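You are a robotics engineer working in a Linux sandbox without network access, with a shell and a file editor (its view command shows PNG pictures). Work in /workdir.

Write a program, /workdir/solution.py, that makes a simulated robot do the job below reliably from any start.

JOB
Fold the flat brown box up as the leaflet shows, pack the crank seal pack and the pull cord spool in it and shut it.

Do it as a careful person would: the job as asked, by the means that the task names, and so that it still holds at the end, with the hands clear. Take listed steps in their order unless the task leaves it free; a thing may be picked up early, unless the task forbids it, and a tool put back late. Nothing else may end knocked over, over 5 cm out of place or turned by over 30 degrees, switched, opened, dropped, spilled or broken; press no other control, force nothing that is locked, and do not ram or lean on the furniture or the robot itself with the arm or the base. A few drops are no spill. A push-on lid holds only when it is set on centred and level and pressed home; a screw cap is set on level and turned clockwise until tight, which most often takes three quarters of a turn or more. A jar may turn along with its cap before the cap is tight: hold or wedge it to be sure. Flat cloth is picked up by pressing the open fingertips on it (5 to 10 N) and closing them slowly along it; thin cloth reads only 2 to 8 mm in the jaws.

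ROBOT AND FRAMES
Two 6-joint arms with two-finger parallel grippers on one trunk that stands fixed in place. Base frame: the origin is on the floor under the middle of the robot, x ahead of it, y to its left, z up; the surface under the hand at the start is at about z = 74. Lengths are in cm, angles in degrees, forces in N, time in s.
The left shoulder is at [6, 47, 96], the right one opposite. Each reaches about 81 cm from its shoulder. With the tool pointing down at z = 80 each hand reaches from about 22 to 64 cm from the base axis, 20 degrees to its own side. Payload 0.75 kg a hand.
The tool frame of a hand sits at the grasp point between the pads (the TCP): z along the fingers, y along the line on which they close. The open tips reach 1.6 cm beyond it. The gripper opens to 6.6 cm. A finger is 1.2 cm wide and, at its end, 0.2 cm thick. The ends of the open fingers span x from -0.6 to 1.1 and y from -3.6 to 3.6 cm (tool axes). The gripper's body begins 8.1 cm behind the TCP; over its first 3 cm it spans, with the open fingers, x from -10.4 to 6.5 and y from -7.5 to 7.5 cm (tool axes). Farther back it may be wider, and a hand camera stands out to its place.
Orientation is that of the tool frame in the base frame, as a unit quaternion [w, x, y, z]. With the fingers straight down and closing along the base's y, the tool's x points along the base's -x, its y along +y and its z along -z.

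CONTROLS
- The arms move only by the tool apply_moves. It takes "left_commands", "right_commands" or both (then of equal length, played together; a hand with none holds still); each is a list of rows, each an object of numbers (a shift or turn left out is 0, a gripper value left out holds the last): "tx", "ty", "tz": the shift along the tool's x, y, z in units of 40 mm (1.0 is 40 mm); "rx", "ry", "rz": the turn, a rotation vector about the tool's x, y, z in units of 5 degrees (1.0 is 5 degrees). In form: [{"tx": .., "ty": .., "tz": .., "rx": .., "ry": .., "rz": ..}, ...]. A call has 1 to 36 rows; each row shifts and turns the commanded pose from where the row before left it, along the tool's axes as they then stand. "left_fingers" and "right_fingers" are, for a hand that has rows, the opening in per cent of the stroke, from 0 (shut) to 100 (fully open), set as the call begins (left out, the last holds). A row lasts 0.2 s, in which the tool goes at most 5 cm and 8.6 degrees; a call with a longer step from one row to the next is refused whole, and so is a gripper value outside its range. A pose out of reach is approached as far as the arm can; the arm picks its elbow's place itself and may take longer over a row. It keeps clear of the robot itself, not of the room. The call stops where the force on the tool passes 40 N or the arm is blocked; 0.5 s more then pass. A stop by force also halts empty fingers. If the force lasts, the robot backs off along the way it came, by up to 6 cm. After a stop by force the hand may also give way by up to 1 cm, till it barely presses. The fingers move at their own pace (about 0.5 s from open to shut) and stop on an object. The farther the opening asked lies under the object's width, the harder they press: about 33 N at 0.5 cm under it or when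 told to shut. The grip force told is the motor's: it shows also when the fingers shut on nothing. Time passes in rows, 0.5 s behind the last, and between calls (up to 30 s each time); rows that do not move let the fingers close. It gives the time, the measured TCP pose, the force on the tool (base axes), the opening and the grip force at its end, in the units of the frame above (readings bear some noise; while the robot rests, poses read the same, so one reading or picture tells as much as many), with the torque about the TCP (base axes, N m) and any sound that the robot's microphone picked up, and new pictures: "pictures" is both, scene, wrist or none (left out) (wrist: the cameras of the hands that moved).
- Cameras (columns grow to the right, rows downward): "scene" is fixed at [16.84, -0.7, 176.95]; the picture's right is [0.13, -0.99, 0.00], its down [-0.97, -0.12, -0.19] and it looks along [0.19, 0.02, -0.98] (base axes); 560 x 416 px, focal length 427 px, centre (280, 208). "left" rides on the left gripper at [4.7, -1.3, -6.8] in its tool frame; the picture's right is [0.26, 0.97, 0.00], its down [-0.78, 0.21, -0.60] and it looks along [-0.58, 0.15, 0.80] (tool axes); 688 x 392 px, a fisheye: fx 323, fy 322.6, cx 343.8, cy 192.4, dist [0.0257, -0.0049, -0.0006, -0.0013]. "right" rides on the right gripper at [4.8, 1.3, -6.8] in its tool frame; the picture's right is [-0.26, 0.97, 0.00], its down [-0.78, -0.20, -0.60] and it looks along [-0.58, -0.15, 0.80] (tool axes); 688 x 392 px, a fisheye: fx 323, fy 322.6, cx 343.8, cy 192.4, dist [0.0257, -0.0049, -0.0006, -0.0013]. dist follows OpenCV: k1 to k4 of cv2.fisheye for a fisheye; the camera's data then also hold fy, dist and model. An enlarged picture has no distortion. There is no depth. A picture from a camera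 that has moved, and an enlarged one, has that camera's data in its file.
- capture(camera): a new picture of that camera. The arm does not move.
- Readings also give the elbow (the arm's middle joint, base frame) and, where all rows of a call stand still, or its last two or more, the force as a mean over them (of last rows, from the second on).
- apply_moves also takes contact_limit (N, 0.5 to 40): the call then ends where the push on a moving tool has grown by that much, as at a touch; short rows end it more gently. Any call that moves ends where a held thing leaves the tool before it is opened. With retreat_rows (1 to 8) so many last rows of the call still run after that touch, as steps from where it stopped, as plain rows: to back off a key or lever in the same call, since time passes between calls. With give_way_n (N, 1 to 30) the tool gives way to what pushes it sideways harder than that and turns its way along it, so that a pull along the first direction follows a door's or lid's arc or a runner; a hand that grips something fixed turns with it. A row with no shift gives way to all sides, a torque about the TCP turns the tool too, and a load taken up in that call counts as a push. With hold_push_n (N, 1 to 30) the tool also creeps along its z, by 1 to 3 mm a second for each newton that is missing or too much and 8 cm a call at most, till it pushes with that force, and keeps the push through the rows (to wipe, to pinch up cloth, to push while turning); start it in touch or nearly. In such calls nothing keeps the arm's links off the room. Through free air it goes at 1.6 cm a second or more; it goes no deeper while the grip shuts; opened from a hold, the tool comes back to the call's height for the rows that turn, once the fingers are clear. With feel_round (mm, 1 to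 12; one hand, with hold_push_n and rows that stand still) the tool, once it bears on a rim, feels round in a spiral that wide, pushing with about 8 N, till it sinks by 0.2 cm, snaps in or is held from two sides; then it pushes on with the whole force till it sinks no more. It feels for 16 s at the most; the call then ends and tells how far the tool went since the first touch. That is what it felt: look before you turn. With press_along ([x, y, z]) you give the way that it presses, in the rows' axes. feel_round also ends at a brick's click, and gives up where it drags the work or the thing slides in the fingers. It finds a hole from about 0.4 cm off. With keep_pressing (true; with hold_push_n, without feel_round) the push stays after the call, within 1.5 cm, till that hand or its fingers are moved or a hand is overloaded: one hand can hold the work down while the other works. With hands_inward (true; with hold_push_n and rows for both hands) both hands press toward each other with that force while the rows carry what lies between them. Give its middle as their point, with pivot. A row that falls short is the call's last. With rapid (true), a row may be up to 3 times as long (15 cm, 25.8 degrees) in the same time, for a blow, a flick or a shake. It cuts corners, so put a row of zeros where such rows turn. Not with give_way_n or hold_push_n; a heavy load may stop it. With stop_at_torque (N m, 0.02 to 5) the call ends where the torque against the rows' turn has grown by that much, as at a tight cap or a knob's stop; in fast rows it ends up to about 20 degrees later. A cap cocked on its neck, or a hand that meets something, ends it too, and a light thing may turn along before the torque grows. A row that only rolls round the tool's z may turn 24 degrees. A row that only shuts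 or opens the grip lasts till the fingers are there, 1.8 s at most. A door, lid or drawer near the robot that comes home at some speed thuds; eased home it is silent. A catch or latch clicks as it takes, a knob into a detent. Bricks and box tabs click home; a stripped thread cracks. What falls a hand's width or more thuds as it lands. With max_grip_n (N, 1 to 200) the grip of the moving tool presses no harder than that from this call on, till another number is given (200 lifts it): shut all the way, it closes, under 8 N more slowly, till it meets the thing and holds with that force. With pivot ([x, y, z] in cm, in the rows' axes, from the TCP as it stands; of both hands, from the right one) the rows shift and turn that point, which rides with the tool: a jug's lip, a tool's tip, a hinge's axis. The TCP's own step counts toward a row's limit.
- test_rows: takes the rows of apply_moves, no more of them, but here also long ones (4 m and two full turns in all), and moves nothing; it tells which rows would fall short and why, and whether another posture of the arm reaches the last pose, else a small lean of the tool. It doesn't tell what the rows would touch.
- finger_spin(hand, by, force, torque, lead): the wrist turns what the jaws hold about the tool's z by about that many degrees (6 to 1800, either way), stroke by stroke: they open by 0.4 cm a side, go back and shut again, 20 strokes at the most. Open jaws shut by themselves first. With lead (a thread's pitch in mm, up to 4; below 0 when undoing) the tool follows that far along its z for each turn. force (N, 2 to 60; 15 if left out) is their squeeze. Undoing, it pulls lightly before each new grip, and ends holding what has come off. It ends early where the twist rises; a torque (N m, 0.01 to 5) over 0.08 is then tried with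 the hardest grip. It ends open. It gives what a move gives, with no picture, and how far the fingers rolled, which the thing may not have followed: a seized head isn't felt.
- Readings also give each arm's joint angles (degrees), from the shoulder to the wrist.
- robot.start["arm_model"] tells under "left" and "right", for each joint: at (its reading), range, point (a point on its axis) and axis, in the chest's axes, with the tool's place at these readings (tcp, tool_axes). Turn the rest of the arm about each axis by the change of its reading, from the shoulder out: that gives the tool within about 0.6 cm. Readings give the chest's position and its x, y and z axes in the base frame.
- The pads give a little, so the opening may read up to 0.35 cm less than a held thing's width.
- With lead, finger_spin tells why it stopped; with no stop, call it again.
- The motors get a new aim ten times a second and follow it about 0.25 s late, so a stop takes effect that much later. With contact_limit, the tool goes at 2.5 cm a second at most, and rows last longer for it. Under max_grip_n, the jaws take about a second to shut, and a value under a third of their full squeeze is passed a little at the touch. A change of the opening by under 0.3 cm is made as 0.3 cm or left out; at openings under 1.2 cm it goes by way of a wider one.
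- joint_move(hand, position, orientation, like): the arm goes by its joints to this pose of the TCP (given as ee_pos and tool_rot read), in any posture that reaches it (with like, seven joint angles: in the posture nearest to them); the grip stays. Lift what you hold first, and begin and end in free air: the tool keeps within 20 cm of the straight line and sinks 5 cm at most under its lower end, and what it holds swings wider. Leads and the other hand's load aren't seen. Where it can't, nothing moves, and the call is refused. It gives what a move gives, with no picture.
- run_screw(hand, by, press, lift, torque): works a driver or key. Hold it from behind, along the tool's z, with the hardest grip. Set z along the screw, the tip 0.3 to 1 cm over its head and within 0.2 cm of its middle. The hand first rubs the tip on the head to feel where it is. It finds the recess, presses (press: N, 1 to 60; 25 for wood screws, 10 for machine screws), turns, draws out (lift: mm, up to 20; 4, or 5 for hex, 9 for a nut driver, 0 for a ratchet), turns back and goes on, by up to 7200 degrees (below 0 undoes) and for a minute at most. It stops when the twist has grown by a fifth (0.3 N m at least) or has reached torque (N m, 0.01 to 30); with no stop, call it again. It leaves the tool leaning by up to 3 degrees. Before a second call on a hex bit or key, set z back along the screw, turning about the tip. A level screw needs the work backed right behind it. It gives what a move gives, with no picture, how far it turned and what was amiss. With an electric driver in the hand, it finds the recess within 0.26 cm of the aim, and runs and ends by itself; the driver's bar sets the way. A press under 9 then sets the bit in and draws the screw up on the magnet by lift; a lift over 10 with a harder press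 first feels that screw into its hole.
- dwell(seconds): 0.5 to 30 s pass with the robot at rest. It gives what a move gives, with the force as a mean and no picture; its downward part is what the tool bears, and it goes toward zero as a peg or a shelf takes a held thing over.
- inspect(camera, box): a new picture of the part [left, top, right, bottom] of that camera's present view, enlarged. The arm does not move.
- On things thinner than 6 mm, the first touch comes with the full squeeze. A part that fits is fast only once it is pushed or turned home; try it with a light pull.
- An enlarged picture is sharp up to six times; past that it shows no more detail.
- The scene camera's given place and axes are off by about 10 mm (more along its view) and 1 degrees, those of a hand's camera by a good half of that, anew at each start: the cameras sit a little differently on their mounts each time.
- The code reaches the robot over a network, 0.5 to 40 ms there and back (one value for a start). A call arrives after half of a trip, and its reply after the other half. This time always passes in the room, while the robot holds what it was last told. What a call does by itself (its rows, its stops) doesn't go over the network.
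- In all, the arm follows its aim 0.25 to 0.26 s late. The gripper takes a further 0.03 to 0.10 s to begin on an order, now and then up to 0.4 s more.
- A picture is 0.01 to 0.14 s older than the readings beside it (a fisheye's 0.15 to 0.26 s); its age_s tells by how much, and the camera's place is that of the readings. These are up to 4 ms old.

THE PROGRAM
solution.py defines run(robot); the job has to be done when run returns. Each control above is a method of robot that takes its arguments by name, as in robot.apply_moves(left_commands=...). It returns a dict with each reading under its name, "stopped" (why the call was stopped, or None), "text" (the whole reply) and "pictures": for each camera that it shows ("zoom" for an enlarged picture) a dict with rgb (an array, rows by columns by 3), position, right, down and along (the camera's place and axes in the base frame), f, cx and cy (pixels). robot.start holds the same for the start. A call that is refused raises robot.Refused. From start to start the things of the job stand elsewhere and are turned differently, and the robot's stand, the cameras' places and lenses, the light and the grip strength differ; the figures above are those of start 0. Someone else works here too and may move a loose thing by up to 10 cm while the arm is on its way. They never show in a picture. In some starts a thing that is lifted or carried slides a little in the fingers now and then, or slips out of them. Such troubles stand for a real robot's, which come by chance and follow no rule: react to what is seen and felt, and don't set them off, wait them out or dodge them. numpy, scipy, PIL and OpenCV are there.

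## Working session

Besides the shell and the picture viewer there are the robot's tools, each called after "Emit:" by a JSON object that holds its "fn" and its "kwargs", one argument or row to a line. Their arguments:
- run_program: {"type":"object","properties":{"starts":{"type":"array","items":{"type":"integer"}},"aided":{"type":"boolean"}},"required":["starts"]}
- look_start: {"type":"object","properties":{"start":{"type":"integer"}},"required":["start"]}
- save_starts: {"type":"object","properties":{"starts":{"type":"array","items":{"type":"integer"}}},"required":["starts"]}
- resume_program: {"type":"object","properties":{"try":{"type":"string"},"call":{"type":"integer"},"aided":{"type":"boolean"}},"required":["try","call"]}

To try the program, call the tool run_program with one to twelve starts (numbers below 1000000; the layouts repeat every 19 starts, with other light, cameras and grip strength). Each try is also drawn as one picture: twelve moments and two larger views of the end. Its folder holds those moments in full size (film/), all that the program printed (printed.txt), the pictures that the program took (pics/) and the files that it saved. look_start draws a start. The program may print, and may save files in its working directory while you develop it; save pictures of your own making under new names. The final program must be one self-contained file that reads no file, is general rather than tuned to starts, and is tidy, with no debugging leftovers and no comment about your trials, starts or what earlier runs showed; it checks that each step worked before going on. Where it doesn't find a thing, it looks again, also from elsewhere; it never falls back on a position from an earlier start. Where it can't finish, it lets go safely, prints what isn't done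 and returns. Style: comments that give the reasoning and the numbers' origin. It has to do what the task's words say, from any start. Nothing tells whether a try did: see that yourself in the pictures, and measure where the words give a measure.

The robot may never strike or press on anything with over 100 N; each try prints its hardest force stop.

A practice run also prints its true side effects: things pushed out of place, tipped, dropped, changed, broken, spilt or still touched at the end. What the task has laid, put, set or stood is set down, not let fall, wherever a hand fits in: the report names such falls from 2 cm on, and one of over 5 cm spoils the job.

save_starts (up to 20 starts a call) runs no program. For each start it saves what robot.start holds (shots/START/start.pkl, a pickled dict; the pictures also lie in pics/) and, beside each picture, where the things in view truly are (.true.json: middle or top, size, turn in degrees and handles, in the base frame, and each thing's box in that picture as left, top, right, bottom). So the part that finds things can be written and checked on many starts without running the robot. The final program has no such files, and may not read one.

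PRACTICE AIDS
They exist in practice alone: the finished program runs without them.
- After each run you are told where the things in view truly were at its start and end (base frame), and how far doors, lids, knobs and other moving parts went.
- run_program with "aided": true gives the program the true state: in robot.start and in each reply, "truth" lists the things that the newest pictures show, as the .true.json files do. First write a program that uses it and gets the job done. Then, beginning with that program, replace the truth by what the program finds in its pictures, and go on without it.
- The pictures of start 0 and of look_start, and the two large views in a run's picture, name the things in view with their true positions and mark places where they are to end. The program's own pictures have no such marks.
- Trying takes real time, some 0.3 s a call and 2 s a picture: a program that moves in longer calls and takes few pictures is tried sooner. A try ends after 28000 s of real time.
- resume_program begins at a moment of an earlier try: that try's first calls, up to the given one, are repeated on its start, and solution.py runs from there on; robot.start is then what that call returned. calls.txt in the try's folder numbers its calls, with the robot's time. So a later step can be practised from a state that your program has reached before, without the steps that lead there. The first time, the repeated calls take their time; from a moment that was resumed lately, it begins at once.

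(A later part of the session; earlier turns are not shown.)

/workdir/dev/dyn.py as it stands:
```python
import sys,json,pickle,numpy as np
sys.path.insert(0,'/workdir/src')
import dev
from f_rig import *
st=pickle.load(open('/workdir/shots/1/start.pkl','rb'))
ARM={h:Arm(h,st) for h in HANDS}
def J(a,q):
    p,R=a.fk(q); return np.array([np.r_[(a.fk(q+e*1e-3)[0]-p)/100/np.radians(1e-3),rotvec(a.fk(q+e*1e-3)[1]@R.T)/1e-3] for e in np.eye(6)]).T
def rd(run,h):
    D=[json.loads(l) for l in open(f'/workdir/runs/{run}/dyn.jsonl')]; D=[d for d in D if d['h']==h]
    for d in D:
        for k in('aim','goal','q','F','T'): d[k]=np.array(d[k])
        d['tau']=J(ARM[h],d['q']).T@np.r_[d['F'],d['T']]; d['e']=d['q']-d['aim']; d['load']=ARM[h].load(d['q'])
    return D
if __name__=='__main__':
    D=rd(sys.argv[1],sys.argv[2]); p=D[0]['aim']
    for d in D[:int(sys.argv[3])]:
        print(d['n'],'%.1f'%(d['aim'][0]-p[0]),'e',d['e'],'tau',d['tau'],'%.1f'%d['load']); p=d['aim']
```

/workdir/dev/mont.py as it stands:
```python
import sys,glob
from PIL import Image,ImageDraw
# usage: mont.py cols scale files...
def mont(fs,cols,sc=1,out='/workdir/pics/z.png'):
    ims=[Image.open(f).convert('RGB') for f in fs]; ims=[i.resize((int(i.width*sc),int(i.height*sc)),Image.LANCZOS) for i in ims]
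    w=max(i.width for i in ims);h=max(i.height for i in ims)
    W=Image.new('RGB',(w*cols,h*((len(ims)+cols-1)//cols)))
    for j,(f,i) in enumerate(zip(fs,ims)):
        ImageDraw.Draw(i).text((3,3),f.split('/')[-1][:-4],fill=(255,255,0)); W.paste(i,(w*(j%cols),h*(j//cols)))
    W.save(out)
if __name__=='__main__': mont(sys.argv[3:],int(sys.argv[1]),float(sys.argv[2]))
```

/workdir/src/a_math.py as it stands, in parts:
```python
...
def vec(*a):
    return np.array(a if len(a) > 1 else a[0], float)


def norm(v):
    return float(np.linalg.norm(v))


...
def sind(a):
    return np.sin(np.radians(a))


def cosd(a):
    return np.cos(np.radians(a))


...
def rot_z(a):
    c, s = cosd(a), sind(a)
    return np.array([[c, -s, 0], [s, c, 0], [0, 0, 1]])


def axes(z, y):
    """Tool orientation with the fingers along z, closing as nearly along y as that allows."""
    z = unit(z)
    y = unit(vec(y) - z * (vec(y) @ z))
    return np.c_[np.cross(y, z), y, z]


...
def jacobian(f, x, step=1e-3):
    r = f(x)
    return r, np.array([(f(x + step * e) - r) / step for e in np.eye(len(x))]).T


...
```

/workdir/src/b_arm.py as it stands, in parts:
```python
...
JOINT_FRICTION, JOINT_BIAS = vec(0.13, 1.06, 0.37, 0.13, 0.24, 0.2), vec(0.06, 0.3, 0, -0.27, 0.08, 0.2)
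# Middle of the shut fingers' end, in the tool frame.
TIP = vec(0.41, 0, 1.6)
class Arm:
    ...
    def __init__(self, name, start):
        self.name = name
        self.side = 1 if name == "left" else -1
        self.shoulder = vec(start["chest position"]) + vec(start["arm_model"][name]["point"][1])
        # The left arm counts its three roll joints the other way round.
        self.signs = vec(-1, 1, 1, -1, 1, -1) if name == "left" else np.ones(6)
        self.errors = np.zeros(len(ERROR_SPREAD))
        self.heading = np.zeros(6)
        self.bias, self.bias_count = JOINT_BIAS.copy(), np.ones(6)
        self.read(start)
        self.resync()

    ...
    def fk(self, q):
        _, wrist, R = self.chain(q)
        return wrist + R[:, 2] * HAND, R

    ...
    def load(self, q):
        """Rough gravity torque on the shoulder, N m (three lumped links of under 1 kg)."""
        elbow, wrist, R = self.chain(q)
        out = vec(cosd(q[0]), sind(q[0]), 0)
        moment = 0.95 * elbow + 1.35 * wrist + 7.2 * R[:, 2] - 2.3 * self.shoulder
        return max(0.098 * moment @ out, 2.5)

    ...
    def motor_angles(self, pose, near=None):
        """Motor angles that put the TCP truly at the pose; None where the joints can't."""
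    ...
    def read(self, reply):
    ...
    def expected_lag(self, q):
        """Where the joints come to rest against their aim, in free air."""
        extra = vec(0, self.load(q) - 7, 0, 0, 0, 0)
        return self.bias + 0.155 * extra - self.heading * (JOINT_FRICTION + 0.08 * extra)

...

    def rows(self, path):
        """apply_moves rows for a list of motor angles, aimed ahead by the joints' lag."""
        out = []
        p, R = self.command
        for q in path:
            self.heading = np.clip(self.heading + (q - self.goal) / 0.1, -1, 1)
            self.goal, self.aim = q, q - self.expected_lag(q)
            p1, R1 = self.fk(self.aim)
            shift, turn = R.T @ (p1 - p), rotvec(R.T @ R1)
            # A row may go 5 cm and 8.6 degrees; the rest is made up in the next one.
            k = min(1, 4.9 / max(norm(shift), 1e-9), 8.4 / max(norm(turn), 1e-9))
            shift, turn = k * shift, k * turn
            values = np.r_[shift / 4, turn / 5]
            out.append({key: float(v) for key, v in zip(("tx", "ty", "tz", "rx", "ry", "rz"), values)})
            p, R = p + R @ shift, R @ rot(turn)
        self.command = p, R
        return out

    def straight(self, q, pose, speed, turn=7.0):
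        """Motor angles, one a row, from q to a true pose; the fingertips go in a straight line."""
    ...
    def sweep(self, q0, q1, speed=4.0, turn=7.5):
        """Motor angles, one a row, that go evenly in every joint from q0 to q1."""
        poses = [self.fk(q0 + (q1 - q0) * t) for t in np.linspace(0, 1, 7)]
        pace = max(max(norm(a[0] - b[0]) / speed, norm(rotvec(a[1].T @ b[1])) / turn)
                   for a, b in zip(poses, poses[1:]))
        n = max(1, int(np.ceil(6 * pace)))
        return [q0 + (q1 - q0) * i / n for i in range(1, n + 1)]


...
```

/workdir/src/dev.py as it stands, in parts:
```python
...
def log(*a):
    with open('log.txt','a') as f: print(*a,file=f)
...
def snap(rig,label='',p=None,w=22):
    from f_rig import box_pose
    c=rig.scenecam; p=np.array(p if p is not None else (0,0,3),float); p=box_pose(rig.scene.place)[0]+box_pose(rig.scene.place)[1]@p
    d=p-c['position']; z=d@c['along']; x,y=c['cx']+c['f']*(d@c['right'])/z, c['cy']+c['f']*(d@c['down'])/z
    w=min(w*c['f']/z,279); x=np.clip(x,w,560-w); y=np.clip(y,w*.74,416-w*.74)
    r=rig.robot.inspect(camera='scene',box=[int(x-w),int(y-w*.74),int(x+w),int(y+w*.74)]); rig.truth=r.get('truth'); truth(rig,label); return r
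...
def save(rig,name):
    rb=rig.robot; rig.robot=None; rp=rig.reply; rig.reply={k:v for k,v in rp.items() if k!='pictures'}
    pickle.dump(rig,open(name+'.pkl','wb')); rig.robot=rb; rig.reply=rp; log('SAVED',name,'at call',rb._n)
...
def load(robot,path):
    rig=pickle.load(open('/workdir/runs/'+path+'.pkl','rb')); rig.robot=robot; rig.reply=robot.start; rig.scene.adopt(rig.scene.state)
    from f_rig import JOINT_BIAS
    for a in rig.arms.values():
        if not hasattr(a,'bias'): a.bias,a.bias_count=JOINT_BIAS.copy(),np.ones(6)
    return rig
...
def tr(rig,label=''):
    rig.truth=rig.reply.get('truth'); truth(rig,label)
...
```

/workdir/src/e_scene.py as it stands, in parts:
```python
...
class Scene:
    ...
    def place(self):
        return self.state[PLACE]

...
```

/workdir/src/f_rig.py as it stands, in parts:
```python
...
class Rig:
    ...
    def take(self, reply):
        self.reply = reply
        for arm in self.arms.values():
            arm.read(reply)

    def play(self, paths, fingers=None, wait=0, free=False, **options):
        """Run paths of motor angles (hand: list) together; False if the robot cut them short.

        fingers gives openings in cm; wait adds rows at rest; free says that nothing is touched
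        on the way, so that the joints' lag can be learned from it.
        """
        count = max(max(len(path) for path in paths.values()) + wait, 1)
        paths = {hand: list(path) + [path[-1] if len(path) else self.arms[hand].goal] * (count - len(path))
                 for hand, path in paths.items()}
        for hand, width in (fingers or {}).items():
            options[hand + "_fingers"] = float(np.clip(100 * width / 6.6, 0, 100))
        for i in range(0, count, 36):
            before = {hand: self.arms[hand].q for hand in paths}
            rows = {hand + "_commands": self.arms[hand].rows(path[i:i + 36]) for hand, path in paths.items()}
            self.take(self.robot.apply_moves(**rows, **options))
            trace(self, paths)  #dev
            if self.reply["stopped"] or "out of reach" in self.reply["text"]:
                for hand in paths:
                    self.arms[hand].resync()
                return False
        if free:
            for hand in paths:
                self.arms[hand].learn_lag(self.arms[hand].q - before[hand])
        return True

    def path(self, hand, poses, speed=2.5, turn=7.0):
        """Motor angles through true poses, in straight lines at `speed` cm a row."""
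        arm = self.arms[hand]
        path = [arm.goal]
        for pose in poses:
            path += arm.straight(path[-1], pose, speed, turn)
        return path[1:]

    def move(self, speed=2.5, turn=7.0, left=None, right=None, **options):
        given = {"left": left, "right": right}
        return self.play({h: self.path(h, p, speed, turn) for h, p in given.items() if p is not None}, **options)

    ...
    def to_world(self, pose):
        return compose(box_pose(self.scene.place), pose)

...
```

```bash
cd /workdir; cut -c1-230 runs/011_start1/log.txt; cd dev; python3 dyn.py 011_start1 right 30
```

```text
#2 t25.4 L[-0.16 13.45 24.4 ] e[ 0.03  0.23 -0.06] F[-5  4 -4] o6.6
#3 t29.6 R[ 10.  -24.5  10. ] e[-0.02  0.03 -0.13] F[ 0  0 -4] o0.0
#4 t31.3 R[ 10.  -24.5   1. ] e[ 0.07  0.07 -0.02] F[1 1 3] o0.0
#5 t32.5 R[ 10.  -24.5   0.5] e[0.05 0.04 0.02] F[2 1 2] o0.0
#6 t33.4 R[ 10.  -24.5   0.2] e[ 0.02  0.02 -0.  ] F[2 1 2] o0.0
#7 t34.4 R[ 10.  -24.5  -0.1] e[0.01 0.   0.04] F[1 1 2] o0.0
#8 t35.3 R[ 10.  -24.5  -0.4] e[0.03 0.01 0.31] F[-1  0 10] o0.0
#9 t36.2 R[ 10.  -24.5  -0.8] e[0.04 0.02 0.71] F[-7 -5 12] o0.0
#10 t37.1 R[ 10.  -24.5  -1.2] e[ 0.06 -0.02  1.11] F[-15 -12  19] o0.0
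#11 t38.1 R[ 10.  -24.5  -1.6] e[ 0.04 -0.02  1.47] F[-15 -13  28] o0.0
#12 t39.2 R[ 10.4 -24.5  -1.6] e[-0.35 -0.01  1.47] F[-23 -16  26] o0.0
#13 t40.2 R[ 10.8 -24.5  -1.6] e[-0.7   0.05  1.48] F[3 3 6] o0.0 stopped in row 3 (right hand): the force on the tool passed its limit at 40 N (the readings are from after the stop); the commanded pose is now the measured one
#14 t42.1 R[ 11.2 -24.5  -1.6] e[-0.59  0.17  1.48] F[1 1 7] o0.0 stopped in row 6 (right hand): the force on the tool passed its limit at 40 N (the readings are from after the stop); the commanded pose is now the measured one
#15 t43.8 R[ 10.  -24.5  -1.6] e[0.62 0.17 1.49] F[ 0 -3 21] o0.0
#16 t45.0 R[  9.4 -24.5  -1.6] e[1.17 0.18 1.53] F[11  4  2] o0.0
#17 t46.1 R[  8.8 -24.5  -1.6] e[1.3  0.16 1.53] F[12  4  3] o0.0
#18 t47.6 R[ 10.  -24.5  -1.6] e[0.23 0.17 1.5 ] F[-15 -12  22] o0.1
#19 t48.8 R[ 10.  -23.9  -1.6] e[ 0.22 -0.41  1.5 ] F[-21 -20  25] o0.1
#20 t49.7 R[ 10.  -23.3  -1.6] e[ 0.21 -1.03  1.5 ] F[3 2 8] o0.1 stopped in row 2 (right hand): the force on the tool passed its limit at 40 N (the readings are from after the stop); the commanded pose is now the measured one
#21 t51.2 R[ 10.  -24.5  -1.6] e[0.23 0.2  1.5 ] F[-5 -7 26] o0.1
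#22 t52.4 R[ 10.  -25.1  -1.6] e[0.21 0.77 1.5 ] F[1 4 6] o0.1
#23 t53.5 R[ 10.  -25.7  -1.6] e[0.18 1.36 1.51] F[ 5 10  4] o0.0
#24 t54.8 R[ 10.  -24.5  -1.6] e[0.23 0.21 1.51] F[-14 -13  20] o0.1
#25 t57.0 R[ 10.  -24.5  10. ] e[-0.17 -0.03  0.22] F[ 0  0 -4] o0.0
#26 t60.5 R[ 10.  -24.5  10. ] e[-0.13 -0.06  0.08] F[ 5  5 -2] o0.0
2 0.0 e [-0.17  1.84 -0.15 -0.58  0.56  0.23] tau [ 0.68  0.85 -1.12 -0.15 -0.84 -0.03] 8.5
3 -35.2 e [ 0.16  1.97  0.2  -0.2  -0.05 -0.41] tau [ 0.1   1.62  0.93 -0.09 -0.07 -0.05] 8.6
4 0.0 e [ 0.14 -0.35 -0.69 -0.17  0.4   0.36] tau [ 0.07 -1.38 -1.01  0.09 -0.11  0.01] 8.8
5 -0.0 e [ 0.12 -0.44 -0.59 -0.17  0.32  0.35] tau [-0.25 -1.34 -1.01 -0.06 -0.16 -0.02] 8.9
6 0.0 e [ 0.13 -0.44 -0.54 -0.16  0.33  0.31] tau [-0.25 -1.22 -0.97  0.03 -0.15  0.06] 8.9
7 0.0 e [ 0.13 -0.49 -0.5  -0.18  0.43  0.32] tau [ 0.14 -1.15 -0.92  0.08 -0.16 -0.02] 8.9
8 -0.0 e [ 0.12 -0.83 -0.39 -0.18  0.61  0.31] tau [ 0.24 -4.36 -1.8   0.11  0.38 -0.03] 8.9
9 0.0 e [ 0.12 -1.3  -0.28 -0.2   1.07  0.34] tau [ 0.41 -4.37  0.17  0.07  1.78 -0.02] 8.9
10 0.0 e [ 0.06 -1.8  -0.06 -0.21  1.49  0.36] tau [ 0.17 -5.6   2.55  0.    3.75  0.03] 8.9
11 0.0 e [ 0.06 -2.22  0.16 -0.18  1.94  0.39] tau [ 0.07 -9.46  1.11  0.05  4.41  0.05] 8.9
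12 -0.3 e [ 0.24 -2.48  0.93  0.18  1.49  0.26] tau [ 1.11 -6.88  4.38  0.31  5.65  0.09] 8.9
13 -0.3 e [ 0.51 -2.77  1.52  0.31  1.35  0.43] tau [ 0.15 -3.8  -2.89  0.11 -0.61 -0.03] 8.9
14 -0.3 e [ 0.63 -2.56  1.11  0.24  1.91  0.61] tau [-0.18 -3.79 -2.25  0.08 -0.24  0.02] 9.0
15 1.1 e [-0.52 -1.98 -0.85  0.32  1.07 -0.66] tau [-1.08 -9.99 -4.31 -0.13  0.5   0.02] 8.9
16 0.5 e [-0.76  0.39 -0.85 -0.12 -0.01 -0.55] tau [-2.25 -3.22 -4.69 -0.53 -2.2  -0.  ] 8.8
17 0.5 e [-0.85  0.4  -0.92 -0.25 -0.13 -0.65] tau [-2.28 -3.59 -4.96 -0.58 -2.24 -0.03] 8.8
18 -1.2 e [ 0.05 -2.25  0.4   0.25  0.73 -0.21] tau [ 0.2  -7.07  1.88  0.01  3.75  0.04] 8.9
19 0.8 e [-0.65 -2.46  0.8   0.06  1.24 -0.81] tau [-0.84 -6.8   4.52 -0.31  5.67  0.06] 8.9
20 0.5 e [-1.17 -2.9   1.73  0.03  1.15 -1.3 ] tau [-0.21 -4.14 -2.82  0.01 -0.4  -0.01] 8.9
21 -1.1 e [-0.06 -2.29 -0.28 -0.03  1.06  0.27] tau [ -0.67 -10.65  -2.74  -0.13   1.96   0.  ] 8.9
22 -0.7 e [ 0.58  0.31 -0.64  0.1   0.58  0.42] tau [ 1.4  -3.6  -2.65  0.57 -0.46  0.02] 8.8
23 -0.5 e [ 1.04  0.38 -0.8   0.38 -0.14  0.29] tau [ 2.15 -3.87 -4.8   0.84 -1.91 -0.05] 8.8
24 1.3 e [-0.14 -2.23  0.31 -0.01  0.77 -0.04] tau [-0.45 -5.76  2.51 -0.18  3.78 -0.  ] 8.9
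25 -0.0 e [-0.03  0.97  1.42  0.07 -1.08  0.22] tau [-0.06  1.72  1.07 -0.07 -0.03 -0.  ] 8.5
26 3.4 e [-0.06  1.14  0.07 -1.04 -0.18  1.81] tau [-0.01  0.38 -1.83 -0.04 -0.74  0.03] 6.8
```

```bash
cd /workdir; python3 - <<'E'
s=open('src/b_arm.py').read()
s=s.replace("# Middle of the shut","""# N m per degree, from pressing on the table.
JOINT_STIFFNESS = vec(2.5, 4.8, 3.3, 1.5, 3.0, 1.0)
# Middle of the shut""")
s=s.replace("    def rows(self, path):",'''    def yielding(self, q, force):
        """How far beyond q the joints have to be aimed for the fingertips to push with this force."""
        def tips(x):
            p, R = self.fk(x)
            return p + R @ TIP
        return force @ jacobian(tips, q)[1] * np.degrees(0.01) / JOINT_STIFFNESS

    def rows(self, path):''')
s=s.replace('''        """apply_moves rows for a list of motor angles, aimed ahead by the joints' lag."""''','''        """apply_moves rows for a list of (motor angles, push), aimed ahead by the joints' lag."""''')
s=s.replace('''        for q in path:
            self.heading = np.clip(self.heading + (q - self.goal) / 0.1, -1, 1)
            self.goal, self.aim = q, q - self.expected_lag(q)
''','''        for q, push in path:
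            pushed = q + self.yielding(q, push) if push.any() else q
            self.heading = np.clip(self.heading + (pushed - self.pushed) / 0.1, -1, 1)
            self.goal, self.push, self.pushed, self.aim = q, push, pushed, pushed - self.expected_lag(q)
''')
s=s.replace('''        self.heading = np.zeros(6)

    def expected''','''        self.heading, self.push, self.pushed = np.zeros(6), np.zeros(3), self.q.copy()

    def expected''')
s=s.replace("        self.heading = np.zeros(6)\n        self.bias","        self.bias")
s=s.replace("return [q0 + (q1 - q0) * i / n for i in range(1, n + 1)]","return [(q0 + (q1 - q0) * i / n, np.zeros(3)) for i in range(1, n + 1)]")
open('src/b_arm.py','w').write(s)
s=open('src/f_rig.py').read()
s=s.replace("[path[-1] if len(path) else self.arms[hand].goal]","[path[-1] if path else (self.arms[hand].goal, self.arms[hand].push)]")
a=s.index("    def path("); b=s.index("    def move(")
s=s[:a]+'''    def path(self, hand, stations, speed=2.5, turn=7.0):
        """A path through stations (true pose, push), in straight lines at `speed` cm a row."""
        arm = self.arms[hand]
        path = [(arm.goal, arm.push)]
        for pose, push in stations:
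            q, before = path[-1]
            leg = arm.straight(q, pose, speed, turn)
            leg += leg[-1:] * (int(norm(push - before) / 3) + 1 - len(leg))
            path += [(q, before + (push - before) * (i + 1) / len(leg)) for i, q in enumerate(leg)]
        return path[1:]

'''+s[b:]
open('src/f_rig.py','w').write(s)
s=open('src/dev.py').read()
s=s.replace("        if not hasattr(a,'bias')","        if not hasattr(a,'push'): a.push,a.pushed=np.zeros(3),a.goal.copy()\n        if not hasattr(a,'bias')")
open('src/dev.py','w').write(s)
E
cat > solution.py <<'E'
import sys
sys.path.insert(0,'/workdir/src')
import dev
from f_rig import *
def at(rig,tip,z,y,off=TIP,F=(0,0,0)):
    R=axes(z,y); return rig.to_world((vec(tip)-R@off,R)),rot_z(rig.scene.place[2])@vec(F)
def run(robot):
    rig=load(robot,'007_start1/cal'); L,R=rig.arms['left'],rig.arms['right']
    snap(rig,'start')
    zr,yr=(0.0,0.55,-1),(1,0,0)
    zl,yl=(0,-0.1,-1),(1,0,0)
    P={}
    for h,a,p in (('left',L,at(rig,(15.2,3,6),zl,yl)),('right',R,at(rig,(-3,-4,6),zr,yr))):
        q=a.motor_angles(p[0]); log(h,q); P[h]=a.sweep(a.goal,q)
    rig.play(P,fingers={'left':0,'right':0},free=True)
    rig.move(1.5,left=[at(rig,(15.2,3,1),zl,yl)],right=[at(rig,(-3,-4,1.2),zr,yr)],free=True)
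    rig.move(.4,left=[at(rig,(15.2,3,0),zl,yl),at(rig,(15.2,3,0),zl,yl,F=(0,0,-2))],right=[at(rig,(-3,-4,.5),zr,yr),at(rig,(-3,-4,.5),zr,yr,F=(0,0,-12))])
    snap(rig,'down')
    save(rig,'down')
    rig.move(.3,left=[at(rig,(14.7,3,-.1),zl,yl,F=(-2,0,-2)),at(rig,(14.7,3,-.1),zl,yl,F=(-5,0,-2))]); tr(rig,'push')
    for a in (10,20,35,50,70,90):
        r=5.9
        rig.move(.4,left=[at(rig,(8.65+.15+r*cosd(a),3,r*sind(a)*(1 if a<60 else .85)),zl,yl,F=vec(-cosd(a),0,-sind(a))*(4 if a<40 else 0))]); tr(rig,a)
        if a in(20,50,90): snap(rig,a)
    rig.move(1,left=[at(rig,(16,3,5),zl,yl)]); snap(rig,'off')
    rig.take(robot.dwell(seconds=5)); snap(rig,'5s')
    save(rig,'e')
E
```

```text
(no output)
```

Emit:
{"fn": "resume_program", "kwargs": {
  "try": "007_start1",
  "call": 15,
  "aided": true
}}

```text
start 1: the program ran to its end; ended at 46 s after 19 calls; force stops 0; side effects: pb is still touched; picture: runs/012_start1/film.png
truly, at the start (base frame, cm): flat brown box middle [32.0, 11.5, 74.1], turned 2.0 degrees; crank seal pack middle [30.2, -30.9, 74.9], turned -1.0 degrees; flat brown box inside top [32.0, 11.6, 74.3], turned 2.0 degrees; pull cord spool middle [34.4, -18.1, 75.0], turned -73.0 degrees; flat brown box front wall middle [32.4, 0.9, 74.1], turned to -0.0 degrees (shut 90.0, open 0.0); flat brown box wall top middle [32.4, -2.3, 74.1], turned to -0.0 degrees (shut 90.0, open 0.0); flat brown box left front ear middle [20.8, 0.9, 74.1], turned to -0.0 degrees (shut 90.0, open 0.0); flat brown box left side middle [20.5, 11.1, 74.1], turned to -0.0 degrees (shut 90.0, open 0.0); flat brown box inner wall middle [32.5, -5.5, 74.1], turned to -0.0 degrees (shut 90.0, open 0.0); flat brown box right front ear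 middle [43.9, 1.5, 74.1], turned to -0.0 degrees (shut 90.0, open 0.0); flat brown box right side middle [43.6, 11.8, 74.1], turned to -0.0 degrees (shut 90.0, open 0.0); flat brown box back wall middle [31.7, 22.0, 74.1], turned to -0.0 degrees (shut 90.0, open 0.0); flat brown box left back ear middle [20.2, 21.4, 74.1], turned to 0.0 degrees (shut 90.0, open 0.0); flat brown box right back ear middle [43.3, 22.1, 74.1], turned to 0.0 degrees (shut 90.0, open 0.0); flat brown box lid middle [31.4, 32.1, 74.1], turned to 0.0 degrees (shut 90.0, open 0.0); flat brown box left lid wing middle [21.0, 32.1, 74.1], turned to 0.0 degrees (shut 90.0, open 0.0)
truly, at the end (base frame, cm): flat brown box middle [31.9, 11.3, 74.1], turned 2.0 degrees; crank seal pack middle [30.2, -30.9, 74.9], turned -1.0 degrees; flat brown box inside top [31.9, 11.5, 74.3], turned 2.0 degrees; pull cord spool middle [34.4, -18.1, 75.0], turned -73.0 degrees; flat brown box front wall middle [32.3, 0.7, 74.2], turned to 0.0 degrees (shut 90.0, open 0.0); flat brown box right side middle [43.5, 11.7, 74.2], turned to 0.3 degrees (shut 90.0, open 0.0); flat brown box wall top middle [32.4, -2.5, 74.2], turned to -0.0 degrees (shut 90.0, open 0.0); flat brown box left front ear middle [20.7, 0.6, 74.2], turned to 0.0 degrees (shut 90.0, open 0.0); flat brown box left side middle [20.4, 10.9, 74.1], turned to 0.0 degrees (shut 90.0, open 0.0); flat brown box right back ear middle [43.1, 21.9, 74.2], turned to 0.0 degrees (shut 90.0, open 0.0); flat brown box inner wall middle [32.5, -5.7, 74.2], turned to -0.0 degrees (shut 90.0, open 0.0); flat brown box right front ear middle [43.8, 1.4, 74.2], turned to 0.0 degrees (shut 90.0, open 0.0); flat brown box back wall middle [31.6, 21.9, 74.1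], turned to 0.0 degrees (shut 90.0, open 0.0); flat brown box left back ear middle [20.0, 21.1, 74.2], turned to 0.0 degrees (shut 90.0, open 0.0); flat brown box right lid wing middle [41.6, 32.6, 74.2], turned to 0.0 degrees (shut 90.0, open 0.0); leaflet middle [72.4, 20.3, 87.3], turned -99.0 degrees
truly, parts that move: flat brown box front wall turns from 90 (shut) to 0 (open) degrees: -0 at the start, -0 to -0 on the way, 0 at the end; flat brown box wall top turns from 90 (shut) to 0 (open) degrees: -0 at the start, -0 to -0 on the way, -0 at the end; flat brown box left front ear turns from 90 (shut) to 0 (open) degrees: -0 at the start, -0 to -0 on the way, 0 at the end; flat brown box left side turns from 90 (shut) to 0 (open) degrees: -0 at the start, -0 to -0 on the way, 0 at the end; flat brown box inner wall turns from 90 (shut) to 0 (open) degrees: -0 at the start, -0 to -0 on the way, -0 at the end; flat brown box right front ear turns from 90 (shut) to 0 (open) degrees: -0 at the start, -0 to -0 on the way, 0 at the end; flat brown box right side turns from 90 (shut) to 0 (open) degrees: -0 at the start, -0 to 3.1 on the way, 0.3 at the end; flat brown box back wall turns from 90 (shut) to 0 (open) degrees: -0 at the start, -0 to -0 on the way, 0 at the end
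```

```bash
cd /workdir; cut -c1-230 runs/012_start1/log.txt
```

```text
TRUTH start ([32.0, 11.5, 74.1], 2.0, 0) {}
left [-35.09  40.46  75.87  -7.81  60.34  54.14]
right [ 60.59  40.64  81.51  27.25  35.53 135.92]
#3 t25.8 L[15.2  3.   6. ] e[-0.02 -0.01 -0.01] F[-7  5  0] o0.0 R[-3. -4.  6.] e[ 0.26 -0.05 -0.31] F[-4 -6  1] o0.0
#4 t27.1 L[15.2  3.   1. ] e[ 0.07 -0.    0.07] F[ 2 -1  2] o0.0 R[-3.  -4.   1.2] e[ 0.2  -0.17 -0.08] F[-3 -4  3] o0.0
#5 t29.1 L[15.2  3.  -0. ] e[-0.02  0.09 -0.02] F[ 0  2 10] o0.0 R[-3.  -4.   0.5] e[ 0.23 -0.07 -0.  ] F[ 6 10 13] o0.0
TRUTH down ([32.0, 11.4, 74.1], 2.0, 0) {}
SAVED down at call 6
#7 t30.3 L[14.7  3.  -0.1] e[ 0.06 -0.01  0.09] F[8 0 4] o0.0
TRUTH push ([32.0, 11.4, 74.1], 2.0, 0) {}
#8 t31.4 L[14.61  3.    1.02] e[-0.3  -0.02 -0.28] F[ 7 -5 -3] o0.0
TRUTH 10 ([32.0, 11.4, 74.1], 2.0, 0) {'+side': 3.1}
#9 t32.6 L[14.34  3.    2.02] e[-0.64 -0.15 -0.45] F[ 6 -5 -4] o0.0
TRUTH 20 ([31.9, 11.4, 74.1], 2.0, 0) {}
TRUTH 20 ([31.9, 11.4, 74.1], 2.0, 0) {}
#11 t34.0 L[13.63  3.    3.38] e[-0.66 -0.14 -0.42] F[ 6 -5 -3] o0.0
TRUTH 35 ([31.9, 11.3, 74.1], 2.0, 0) {}
#12 t35.3 L[12.59  3.    4.52] e[-0.02 -0.17  0.06] F[ 7 -6 -3] o0.0
TRUTH 50 ([31.9, 11.3, 74.1], 2.0, 0) {}
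TRUTH 50 ([31.9, 11.3, 74.1], 2.0, 0) {}
#14 t36.9 L[10.82  3.    4.71] e[ 0.05 -0.1   0.08] F[ 7 -6 -3] o0.0
TRUTH 70 ([31.9, 11.3, 74.1], 2.0, 0) {}
#15 t38.6 L[8.8  3.   5.01] e[ 0.09 -0.09  0.12] F[ 7 -6 -2] o0.0
TRUTH 90 ([31.9, 11.3, 74.1], 2.0, 0) {}
TRUTH 90 ([31.9, 11.3, 74.1], 2.0, 0) {}
#17 t40.8 L[16.  3.  5.] e[-0.15 -0.14 -0.01] F[-8  6  0] o0.0
TRUTH off ([31.9, 11.3, 74.1], 2.0, 0) {}
TRUTH 5s ([31.9, 11.3, 74.1], 2.0, 0) {}
SAVED e at call 20
```

```bash
cd /workdir; cat > solution.py <<'E'
import sys
sys.path.insert(0,'/workdir/src')
import dev
from f_rig import *
def at(rig,tip,z,y,off=TIP,F=(0,0,0)):
    R=axes(z,y); return rig.to_world((vec(tip)-R@off,R)),rot_z(rig.scene.place[2])@vec(F)
def run(robot):
    rig=load(robot,'012_start1/down'); L,R=rig.arms['left'],rig.arms['right']
    zl,yl=(-.15,-0.1,-1),(1,0,0); o=vec(.41,3.3,1.6)
    rig.move(1,left=[at(rig,(15.2,3,3),(0,-.1,-1),yl)])
    rig.move(1,left=[at(rig,(14.9,3,1.5),zl,yl,o)],fingers={'left':6.6})
    rig.move(.4,left=[at(rig,(14.9,3,.15),zl,yl,o)],wait=1)
    rig.move(.3,left=[at(rig,(14.4,3,.05),zl,yl,o),at(rig,(14.4,3,.05),zl,yl,o,F=(-6,0,0))]); snap(rig,'push')
    for a in (5,10,20,35,50,70,90):
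        r=5.7
        rig.move(.4,left=[at(rig,(8.65+r*cosd(a),3,r*sind(a)*(1 if a<60 else .85)),zl,yl,o,F=vec(-cosd(a),0,-sind(a))*(5 if a<40 else 0))]); tr(rig,a)
        if a in(20,50,90): snap(rig,a)
    rig.move(1,left=[at(rig,(14,3,5),zl,yl,o)]); snap(rig,'off')
    rig.take(robot.dwell(seconds=5)); snap(rig,'5s')
    save(rig,'e')
E
sed -n 18,24p runs/012_start1/calls.txt
```

```text
18 27.1 s apply_moves
19 29.1 s apply_moves
20 29.1 s inspect
21 30.3 s apply_moves
22 31.4 s apply_moves
23 32.6 s apply_moves
24 32.6 s inspect
```

Emit:
{"fn": "resume_program", "kwargs": {
  "try": "012_start1",
  "call": 20,
  "aided": true
}}

```text
start 1: the program ran to its end; ended at 51 s after 19 calls; force stops 0; side effects: pb is still touched; picture: runs/013_start1/film.png
truly, at the start (base frame, cm): flat brown box middle [32.0, 11.5, 74.1], turned 2.0 degrees; crank seal pack middle [30.2, -30.9, 74.9], turned -1.0 degrees; flat brown box inside top [32.0, 11.6, 74.3], turned 2.0 degrees; pull cord spool middle [34.4, -18.1, 75.0], turned -73.0 degrees; flat brown box front wall middle [32.4, 0.9, 74.1], turned to -0.0 degrees (shut 90.0, open 0.0); flat brown box wall top middle [32.4, -2.3, 74.1], turned to -0.0 degrees (shut 90.0, open 0.0); flat brown box left front ear middle [20.8, 0.9, 74.1], turned to -0.0 degrees (shut 90.0, open 0.0); flat brown box left side middle [20.5, 11.1, 74.1], turned to -0.0 degrees (shut 90.0, open 0.0); flat brown box inner wall middle [32.5, -5.5, 74.1], turned to -0.0 degrees (shut 90.0, open 0.0); flat brown box right front ear middle [43.9, 1.5, 74.1], turned to -0.0 degrees (shut 90.0, open 0.0); flat brown box right side middle [43.6, 11.8, 74.1], turned to -0.0 degrees (shut 90.0, open 0.0); flat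 brown box back wall middle [31.7, 22.0, 74.1], turned to -0.0 degrees (shut 90.0, open 0.0); flat brown box left back ear middle [20.2, 21.4, 74.1], turned to 0.0 degrees (shut 90.0, open 0.0); flat brown box right back ear middle [43.3, 22.1, 74.1], turned to 0.0 degrees (shut 90.0, open 0.0); flat brown box lid middle [31.4, 32.1, 74.1], turned to 0.0 degrees (shut 90.0, open 0.0); flat brown box left lid wing middle [21.0, 32.1, 74.1], turned to 0.0 degrees (shut 90.0, open 0.0)
truly, at the end (base frame, cm): flat brown box middle [31.8, 11.3, 74.1], turned 3.0 degrees; crank seal pack middle [30.2, -30.9, 74.9], turned -1.0 degrees; flat brown box inside top [31.8, 11.5, 74.3], turned 3.0 degrees; pull cord spool middle [34.4, -18.1, 75.0], turned -73.0 degrees; flat brown box front wall middle [32.3, 0.8, 74.1], turned to 0.0 degrees (shut 90.0, open 0.0); flat brown box right side middle [43.3, 11.9, 74.1], turned to 0.0 degrees (shut 90.0, open 0.0); flat brown box wall top middle [32.4, -2.5, 74.2], turned to -0.0 degrees (shut 90.0, open 0.0); flat brown box right back ear middle [42.8, 22.1, 74.2], turned to 0.0 degrees (shut 90.0, open 0.0); flat brown box left front ear middle [20.7, 0.5, 74.2], turned to 0.0 degrees (shut 90.0, open 0.0); flat brown box left side middle [20.2, 10.8, 74.1], turned to 0.0 degrees (shut 90.0, open 0.0); flat brown box inner wall middle [32.6, -5.7, 74.2], turned to -0.0 degrees (shut 90.0, open 0.0); flat brown box right front ear middle [43.8, 1.6, 74.2], turned to 0.0 degrees (shut 90.0, open 0.0); flat brown box back wall middle [31.2, 21.9, 74.1], turned to 0.0 degrees (shut 90.0, open 0.0); flat brown box left back ear middle [19.7, 21.0, 74.2], turned to 0.0 degrees (shut 90.0, open 0.0); flat brown box right lid wing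 middle [41.1, 32.8, 74.2], turned to 0.0 degrees (shut 90.0, open 0.0); flat brown box lid middle [30.8, 31.9, 74.2], turned to -0.0 degrees (shut 90.0, open 0.0)
truly, parts that move: flat brown box front wall turns from 90 (shut) to 0 (open) degrees: -0 at the start, -0 to -0 on the way, 0 at the end; flat brown box wall top turns from 90 (shut) to 0 (open) degrees: -0 at the start, -0 to -0 on the way, -0 at the end; flat brown box left front ear turns from 90 (shut) to 0 (open) degrees: -0 at the start, -0 to -0 on the way, 0 at the end; flat brown box left side turns from 90 (shut) to 0 (open) degrees: -0 at the start, -0 to -0 on the way, 0 at the end; flat brown box inner wall turns from 90 (shut) to 0 (open) degrees: -0 at the start, -0 to -0 on the way, -0 at the end; flat brown box right front ear turns from 90 (shut) to 0 (open) degrees: -0 at the start, -0 to -0 on the way, 0 at the end; flat brown box right side turns from 90 (shut) to 0 (open) degrees: -0 at the start, -0 to 6 on the way, 0 at the end; flat brown box back wall turns from 90 (shut) to 0 (open) degrees: -0 at the start, -0 to -0 on the way, 0 at the end
```

```bash
cd /workdir; cut -c1-230 runs/013_start1/log.txt; python3 dev/mont.py 2 1 $(ls runs/013_start1/pics/*zoom*.png | tail -6 | head -2)
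```

```text
#2 t30.5 L[15.2  3.   3. ] e[ 0.11 -0.04  0.03] F[-1  1 -5] o0.0
#3 t31.8 L[11.64  3.05  1.98] e[-0.04 -0.23  0.06] F[2 0 1] o6.6
#4 t33.4 L[11.64  3.05  0.63] e[-0.08 -0.21  0.03] F[1 0 2] o6.6
#5 t34.7 L[11.14  3.05  0.53] e[-0.04 -0.06 -0.02] F[14 -5  8] o6.6
TRUTH push ([32.0, 11.3, 74.1], 2.0, 0) {}
#7 t35.7 L[11.06  3.05  0.98] e[-0.18  0.04 -0.21] F[10 -5 -5] o6.6
TRUTH 5 ([31.9, 11.3, 74.1], 2.0, 0) {'+side': 2.6}
#8 t36.6 L[11.    3.05  1.47] e[-0.17  0.03 -0.34] F[11 -5 -4] o6.6
TRUTH 10 ([31.9, 11.3, 74.1], 2.0, 0) {'+side': 6.0}
#9 t37.8 L[10.74  3.05  2.43] e[-0.72 -0.16 -0.36] F[ 7 -6 -4] o6.6
TRUTH 20 ([31.8, 11.4, 74.1], 3.0, 0) {}
TRUTH 20 ([31.8, 11.4, 74.1], 3.0, 0) {}
#11 t39.3 L[10.05  3.05  3.75] e[-0.9  -0.02 -0.43] F[ 2 -3 -3] o6.6
TRUTH 35 ([31.8, 11.4, 74.1], 3.0, 0) {}
#12 t40.6 L[9.05 3.05 4.85] e[ 0.1  -0.11  0.08] F[ 6 -4 -2] o6.6
TRUTH 50 ([31.8, 11.4, 74.1], 3.0, 0) {}
TRUTH 50 ([31.8, 11.4, 74.1], 3.0, 0) {}
#14 t42.2 L[7.34 3.05 5.04] e[ 0.09 -0.08  0.06] F[ 6 -6 -2] o6.6
TRUTH 70 ([31.8, 11.3, 74.1], 3.0, 0) {}
#15 t43.8 L[5.39 3.05 5.33] e[ 0.14 -0.04  0.03] F[ 6 -5 -2] o6.6
TRUTH 90 ([31.8, 11.3, 74.1], 3.0, 0) {}
TRUTH 90 ([31.8, 11.3, 74.1], 3.0, 0) {}
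#17 t45.5 L[10.74  3.05  5.48] e[-0.1   0.12 -0.05] F[-7  5  0] o6.6
TRUTH off ([31.8, 11.3, 74.1], 3.0, 0) {}
TRUTH 5s ([31.8, 11.3, 74.1], 3.0, 0) {}
SAVED e at call 20
```

View /workdir/pics/z.png

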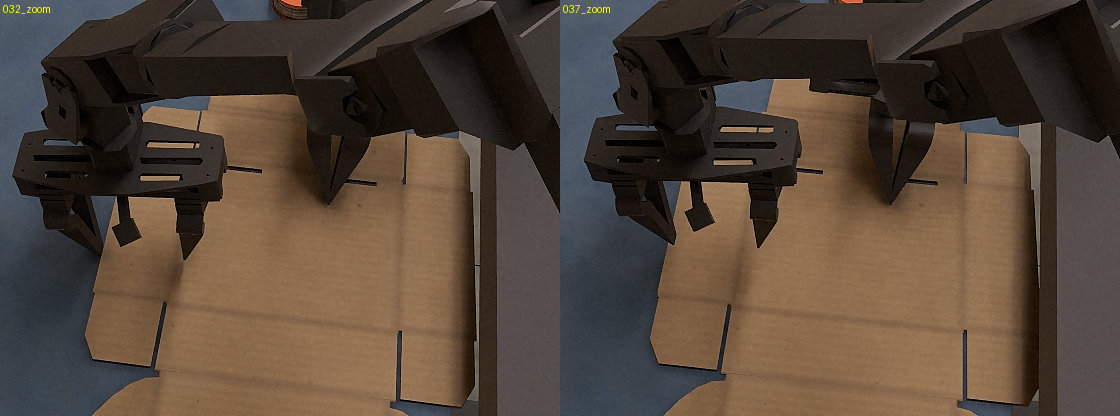

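```bash
cd /workdir; cat > solution.py <<'E'
import sys
sys.path.insert(0,'/workdir/src')
import dev
from f_rig import *
def at(rig,tip,z,y,off=TIP,F=(0,0,0)):
    R=axes(z,y); return rig.to_world((vec(tip)-R@off,R)),rot_z(rig.scene.place[2])@vec(F)
def run(robot):
    rig=load(robot,'012_start1/down'); L,R=rig.arms['left'],rig.arms['right']
    zl,yl=(-.15,-0.1,-1),(1,0,0); o=vec(.41,3.3,1.6); zr,yr=(0.0,0.55,-1),(1,0,0)
    rig.move(1,left=[at(rig,(15.2,3,3),(0,-.1,-1),yl)])
    rig.move(1,left=[at(rig,(14.9,0,1.5),zl,yl,o)],fingers={'left':6.6},right=[at(rig,(-3,-4,.5),zr,yr,F=(0,0,-20))])
    rig.move(.4,left=[at(rig,(14.9,0,.15),zl,yl,o)],wait=1)
    rig.move(.3,left=[at(rig,(14.4,0,.05),zl,yl,o),at(rig,(14.4,0,.05),zl,yl,o,F=(-12,0,0))]); snap(rig,'push')
    for a in (3,6,10,15,20,27,35,50,70,90):
        r=5.7
        rig.move(.4,left=[at(rig,(8.65+r*cosd(a),0,r*sind(a)*(1 if a<60 else .85)),zl,yl,o,F=vec(-cosd(a),0,-sind(a))*(12 if a<40 else 0)+vec(0,0,2))]); tr(rig,a)
        if a in(20,50,90): snap(rig,a)
    rig.move(1,left=[at(rig,(14,0,5),zl,yl,o)]); snap(rig,'off')
    rig.take(robot.dwell(seconds=5)); snap(rig,'5s')
    save(rig,'e')
E
```

```text
(no output)
```

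Emit:
{"fn": "resume_program", "kwargs": {
  "try": "012_start1",
  "call": 20,
  "aided": true
}}

```text
start 1: the program ran to its end; ended at 53 s after 22 calls; force stops 0; side effects: pb is still touched; picture: runs/014_start1/film.png
truly, at the start (base frame, cm): flat brown box middle [32.0, 11.5, 74.1], turned 2.0 degrees; crank seal pack middle [30.2, -30.9, 74.9], turned -1.0 degrees; flat brown box inside top [32.0, 11.6, 74.3], turned 2.0 degrees; pull cord spool middle [34.4, -18.1, 75.0], turned -73.0 degrees; flat brown box front wall middle [32.4, 0.9, 74.1], turned to -0.0 degrees (shut 90.0, open 0.0); flat brown box wall top middle [32.4, -2.3, 74.1], turned to -0.0 degrees (shut 90.0, open 0.0); flat brown box left front ear middle [20.8, 0.9, 74.1], turned to -0.0 degrees (shut 90.0, open 0.0); flat brown box left side middle [20.5, 11.1, 74.1], turned to -0.0 degrees (shut 90.0, open 0.0); flat brown box inner wall middle [32.5, -5.5, 74.1], turned to -0.0 degrees (shut 90.0, open 0.0); flat brown box right front ear middle [43.9, 1.5, 74.1], turned to -0.0 degrees (shut 90.0, open 0.0); flat brown box right side middle [43.6, 11.8, 74.1], turned to -0.0 degrees (shut 90.0, open 0.0); flat brown box back wall middle [31.7, 22.0, 74.1], turned to -0.0 degrees (shut 90.0, open 0.0); flat brown box left back ear middle [20.2, 21.4, 74.1], turned to 0.0 degrees (shut 90.0, open 0.0); flat brown box right back ear middle [43.3, 22.1, 74.1], turned to 0.0 degrees (shut 90.0, open 0.0); flat brown box lid middle [31.4, 32.1, 74.1], turned to 0.0 degrees (shut 90.0, open 0.0); flat brown box left lid wing middle [21.0, 32.1, 74.1], turned to 0.0 degrees (shut 90.0, open 0.0)
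truly, at the end (base frame, cm): flat brown box middle [31.5, 11.3, 74.1], turned 3.0 degrees; crank seal pack middle [30.2, -30.9, 74.9], turned -1.0 degrees; flat brown box inside top [31.5, 11.5, 74.3], turned 3.0 degrees; flat brown box front wall middle [32.1, 0.7, 74.2], turned to 0.2 degrees (shut 90.0, open 0.0); flat brown box right side middle [43.1, 11.9, 74.2], turned to 0.8 degrees (shut 90.0, open 0.0); flat brown box wall top middle [32.3, -2.5, 74.2], turned to -0.0 degrees (shut 90.0, open 0.0); flat brown box left front ear middle [20.6, 0.4, 74.2], turned to 0.0 degrees (shut 90.0, open 0.0); flat brown box left side middle [20.0, 10.6, 74.2], turned to 0.0 degrees (shut 90.0, open 0.0); flat brown box right front ear middle [43.6, 1.7, 74.2], turned to 0.0 degrees (shut 90.0, open 0.0); flat brown box inner wall middle [32.5, -5.7, 74.2], turned to -0.0 degrees (shut 90.0, open 0.0); flat brown box right back ear middle [42.5, 22.2, 74.2], turned to 0.0 degrees (shut 90.0, open 0.0); flat brown box back wall middle [31.0, 21.8, 74.1], turned to 0.0 degrees (shut 90.0, open 0.0); flat brown box left back ear middle [19.4, 20.9, 74.2], turned to 0.0 degrees (shut 90.0, open 0.0); flat brown box right lid wing middle [40.8, 32.8, 74.2], turned to 0.0 degrees (shut 90.0, open 0.0); flat brown box lid middle [30.4, 31.9, 74.2], turned to -0.0 degrees (shut 90.0, open 0.0); flat brown box left lid wing middle [20.0, 31.7, 74.2], turned to 0.0 degrees (shut 90.0, open 0.0)
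truly, parts that move: flat brown box front wall turns from 90 (shut) to 0 (open) degrees: -0 at the start, -0 to 0.2 on the way, 0.2 at the end; flat brown box wall top turns from 90 (shut) to 0 (open) degrees: -0 at the start, -0 to -0 on the way, -0 at the end; flat brown box left front ear turns from 90 (shut) to 0 (open) degrees: -0 at the start, -0 to -0 on the way, 0 at the end; flat brown box left side turns from 90 (shut) to 0 (open) degrees: -0 at the start, -0 to -0 on the way, 0 at the end; flat brown box inner wall turns from 90 (shut) to 0 (open) degrees: -0 at the start, -0 to -0 on the way, -0 at the end; flat brown box right front ear turns from 90 (shut) to 0 (open) degrees: -0 at the start, -0 to -0 on the way, 0 at the end; flat brown box right side turns from 90 (shut) to 0 (open) degrees: -0 at the start, -0 to 14.4 on the way, 0.8 at the end; flat brown box back wall turns from 90 (shut) to 0 (open) degrees: -0 at the start, -0 to -0 on the way, 0 at the end
```

```bash
cd /workdir; cut -c1-230 runs/014_start1/log.txt
```

```text
#2 t30.5 L[15.2  3.   3. ] e[ 0.14 -0.   -0.01] F[-1  1 -5] o0.0
#3 t32.0 L[11.64  0.05  1.98] e[-0.07 -0.02 -0.06] F[-7  8  1] o6.6 R[-3.  -4.   0.5] e[ 0.18 -0.12 -0.01] F[ 2  9 22] o0.0
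#4 t33.6 L[11.64  0.05  0.63] e[-0.11 -0.09  0.02] F[-6  5  2] o6.6
#5 t35.4 L[11.14  0.05  0.53] e[-0.2  -0.16 -0.05] F[16 -4 10] o6.6
TRUTH push ([32.0, 11.3, 74.1], 2.0, 0) {}
#7 t36.3 L[11.08  0.05  0.78] e[-0.39 -0.05  0.21] F[19 -5 -3] o6.6
TRUTH 3 ([31.8, 11.3, 74.1], 2.0, 0) {'+side': 4.7}
#8 t37.0 L[11.05  0.05  1.08] e[-0.4  -0.02  0.07] F[19 -5 -3] o6.6
TRUTH 6 ([31.8, 11.3, 74.1], 2.0, 0) {'+side': 6.3}
#9 t37.8 L[11.    0.05  1.47] e[-0.41  0.05 -0.1 ] F[13 -2 -4] o6.6
TRUTH 10 ([31.7, 11.3, 74.1], 3.0, 0) {'+side': 8.3}
#10 t38.7 L[10.89  0.05  1.96] e[-0.41  0.08 -0.36] F[15 -3 -5] o6.6
TRUTH 15 ([31.6, 11.3, 74.1], 3.0, 0) {'+side': 10.4}
#11 t39.6 L[10.74  0.05  2.43] e[-0.34  0.13 -0.46] F[17 -5 -4] o6.6
TRUTH 20 ([31.6, 11.3, 74.1], 3.0, 0) {'+side': 14.4}
TRUTH 20 ([31.6, 11.3, 74.1], 3.0, 0) {'+side': 14.4}
#13 t40.6 L[10.46  0.05  3.07] e[-1.75 -0.37 -0.84] F[ 8 -5 -4] o6.6
TRUTH 27 ([31.5, 11.3, 74.1], 3.0, 0) {'+side': 0.8}
#14 t41.6 L[10.05  0.05  3.75] e[-1.67 -0.2  -1.12] F[ 7 -6 -4] o6.6
TRUTH 35 ([31.5, 11.3, 74.1], 3.0, 0) {'+side': 0.8}
#15 t42.9 L[9.05 0.05 4.85] e[ 0.18 -0.13  0.27] F[ 7 -7 -2] o6.6
TRUTH 50 ([31.5, 11.3, 74.1], 3.0, 0) {'+side': 0.8}
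TRUTH 50 ([31.5, 11.3, 74.1], 3.0, 0) {'+side': 0.8}
#17 t44.5 L[7.34 0.05 5.04] e[ 0.16 -0.21  0.31] F[ 8 -6 -2] o6.6
TRUTH 70 ([31.5, 11.3, 74.1], 3.0, 0) {'+side': 0.8}
#18 t46.0 L[5.39 0.05 5.33] e[ 0.23 -0.15  0.34] F[ 7 -6 -2] o6.6
TRUTH 90 ([31.5, 11.3, 74.1], 3.0, 0) {'+side': 0.8}
TRUTH 90 ([31.5, 11.3, 74.1], 3.0, 0) {'+side': 0.8}
#20 t47.8 L[10.74  0.05  5.48] e[-0.03 -0.02 -0.15] F[-8  5  1] o6.6
TRUTH off ([31.5, 11.3, 74.1], 3.0, 0) {'+side': 0.8}
TRUTH 5s ([31.5, 11.3, 74.1], 3.0, 0) {'+side': 0.8}
SAVED e at call 23
```

```bash
cd /workdir; cat > solution.py <<'E'
import sys
sys.path.insert(0,'/workdir/src')
import dev
from f_rig import *
def at(rig,tip,z,y,off=TIP,F=(0,0,0)):
    R=axes(z,y); return rig.to_world((vec(tip)-R@off,R)),rot_z(rig.scene.place[2])@vec(F)
def run(robot):
    rig=load(robot,'012_start1/down'); L,R=rig.arms['left'],rig.arms['right']
    zl,yl=(-.15,-0.1,-1),(1,0,0); o=vec(.41,3.3,1.6); zr,yr=(0.0,0.55,-1),(1,0,0); N=20
    hold=lambda f: at(rig,(-3,-4,.5),zr,yr,F=(f,0,-22))
    rig.move(1,left=[at(rig,(15.2,3,3),(0,-.1,-1),yl)])
    rig.move(1,left=[at(rig,(14.9,-1,1.5),zl,yl,o)],fingers={'left':6.6},right=[hold(0)])
    rig.move(.4,left=[at(rig,(14.9,-1,.15),zl,yl,o)],wait=1)
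    rig.move(.3,left=[at(rig,(14.4,-1,.05),zl,yl,o),at(rig,(14.4,-1,.05),zl,yl,o,F=(-N,0,0))],right=[hold(0),hold(N*.25),hold(N*.5)]); tr(rig,'push')
    def arc(a,r=5.7,N=0,T=0): return at(rig,(8.65+r*cosd(a),-1,r*sind(a)),zl,yl,o,F=vec(-cosd(a),0,-sind(a))*N+vec(-sind(a),0,cosd(a))*T)
    for a in (5,10,15,20,25,30,35,40):
        rig.move(.4,left=[arc(a,5.7,N,min(a*.28,4.5))],right=[hold(N*.5)]); tr(rig,a)
    snap(rig,'40')
    rig.move(.4,left=[arc(40,5.7,5,3),arc(35,7.5)],right=[hold(0)]); tr(rig,'off')
    rig.take(robot.dwell(seconds=5)); snap(rig,'5s')
    save(rig,'e')
E
```

```text
(no output)
```

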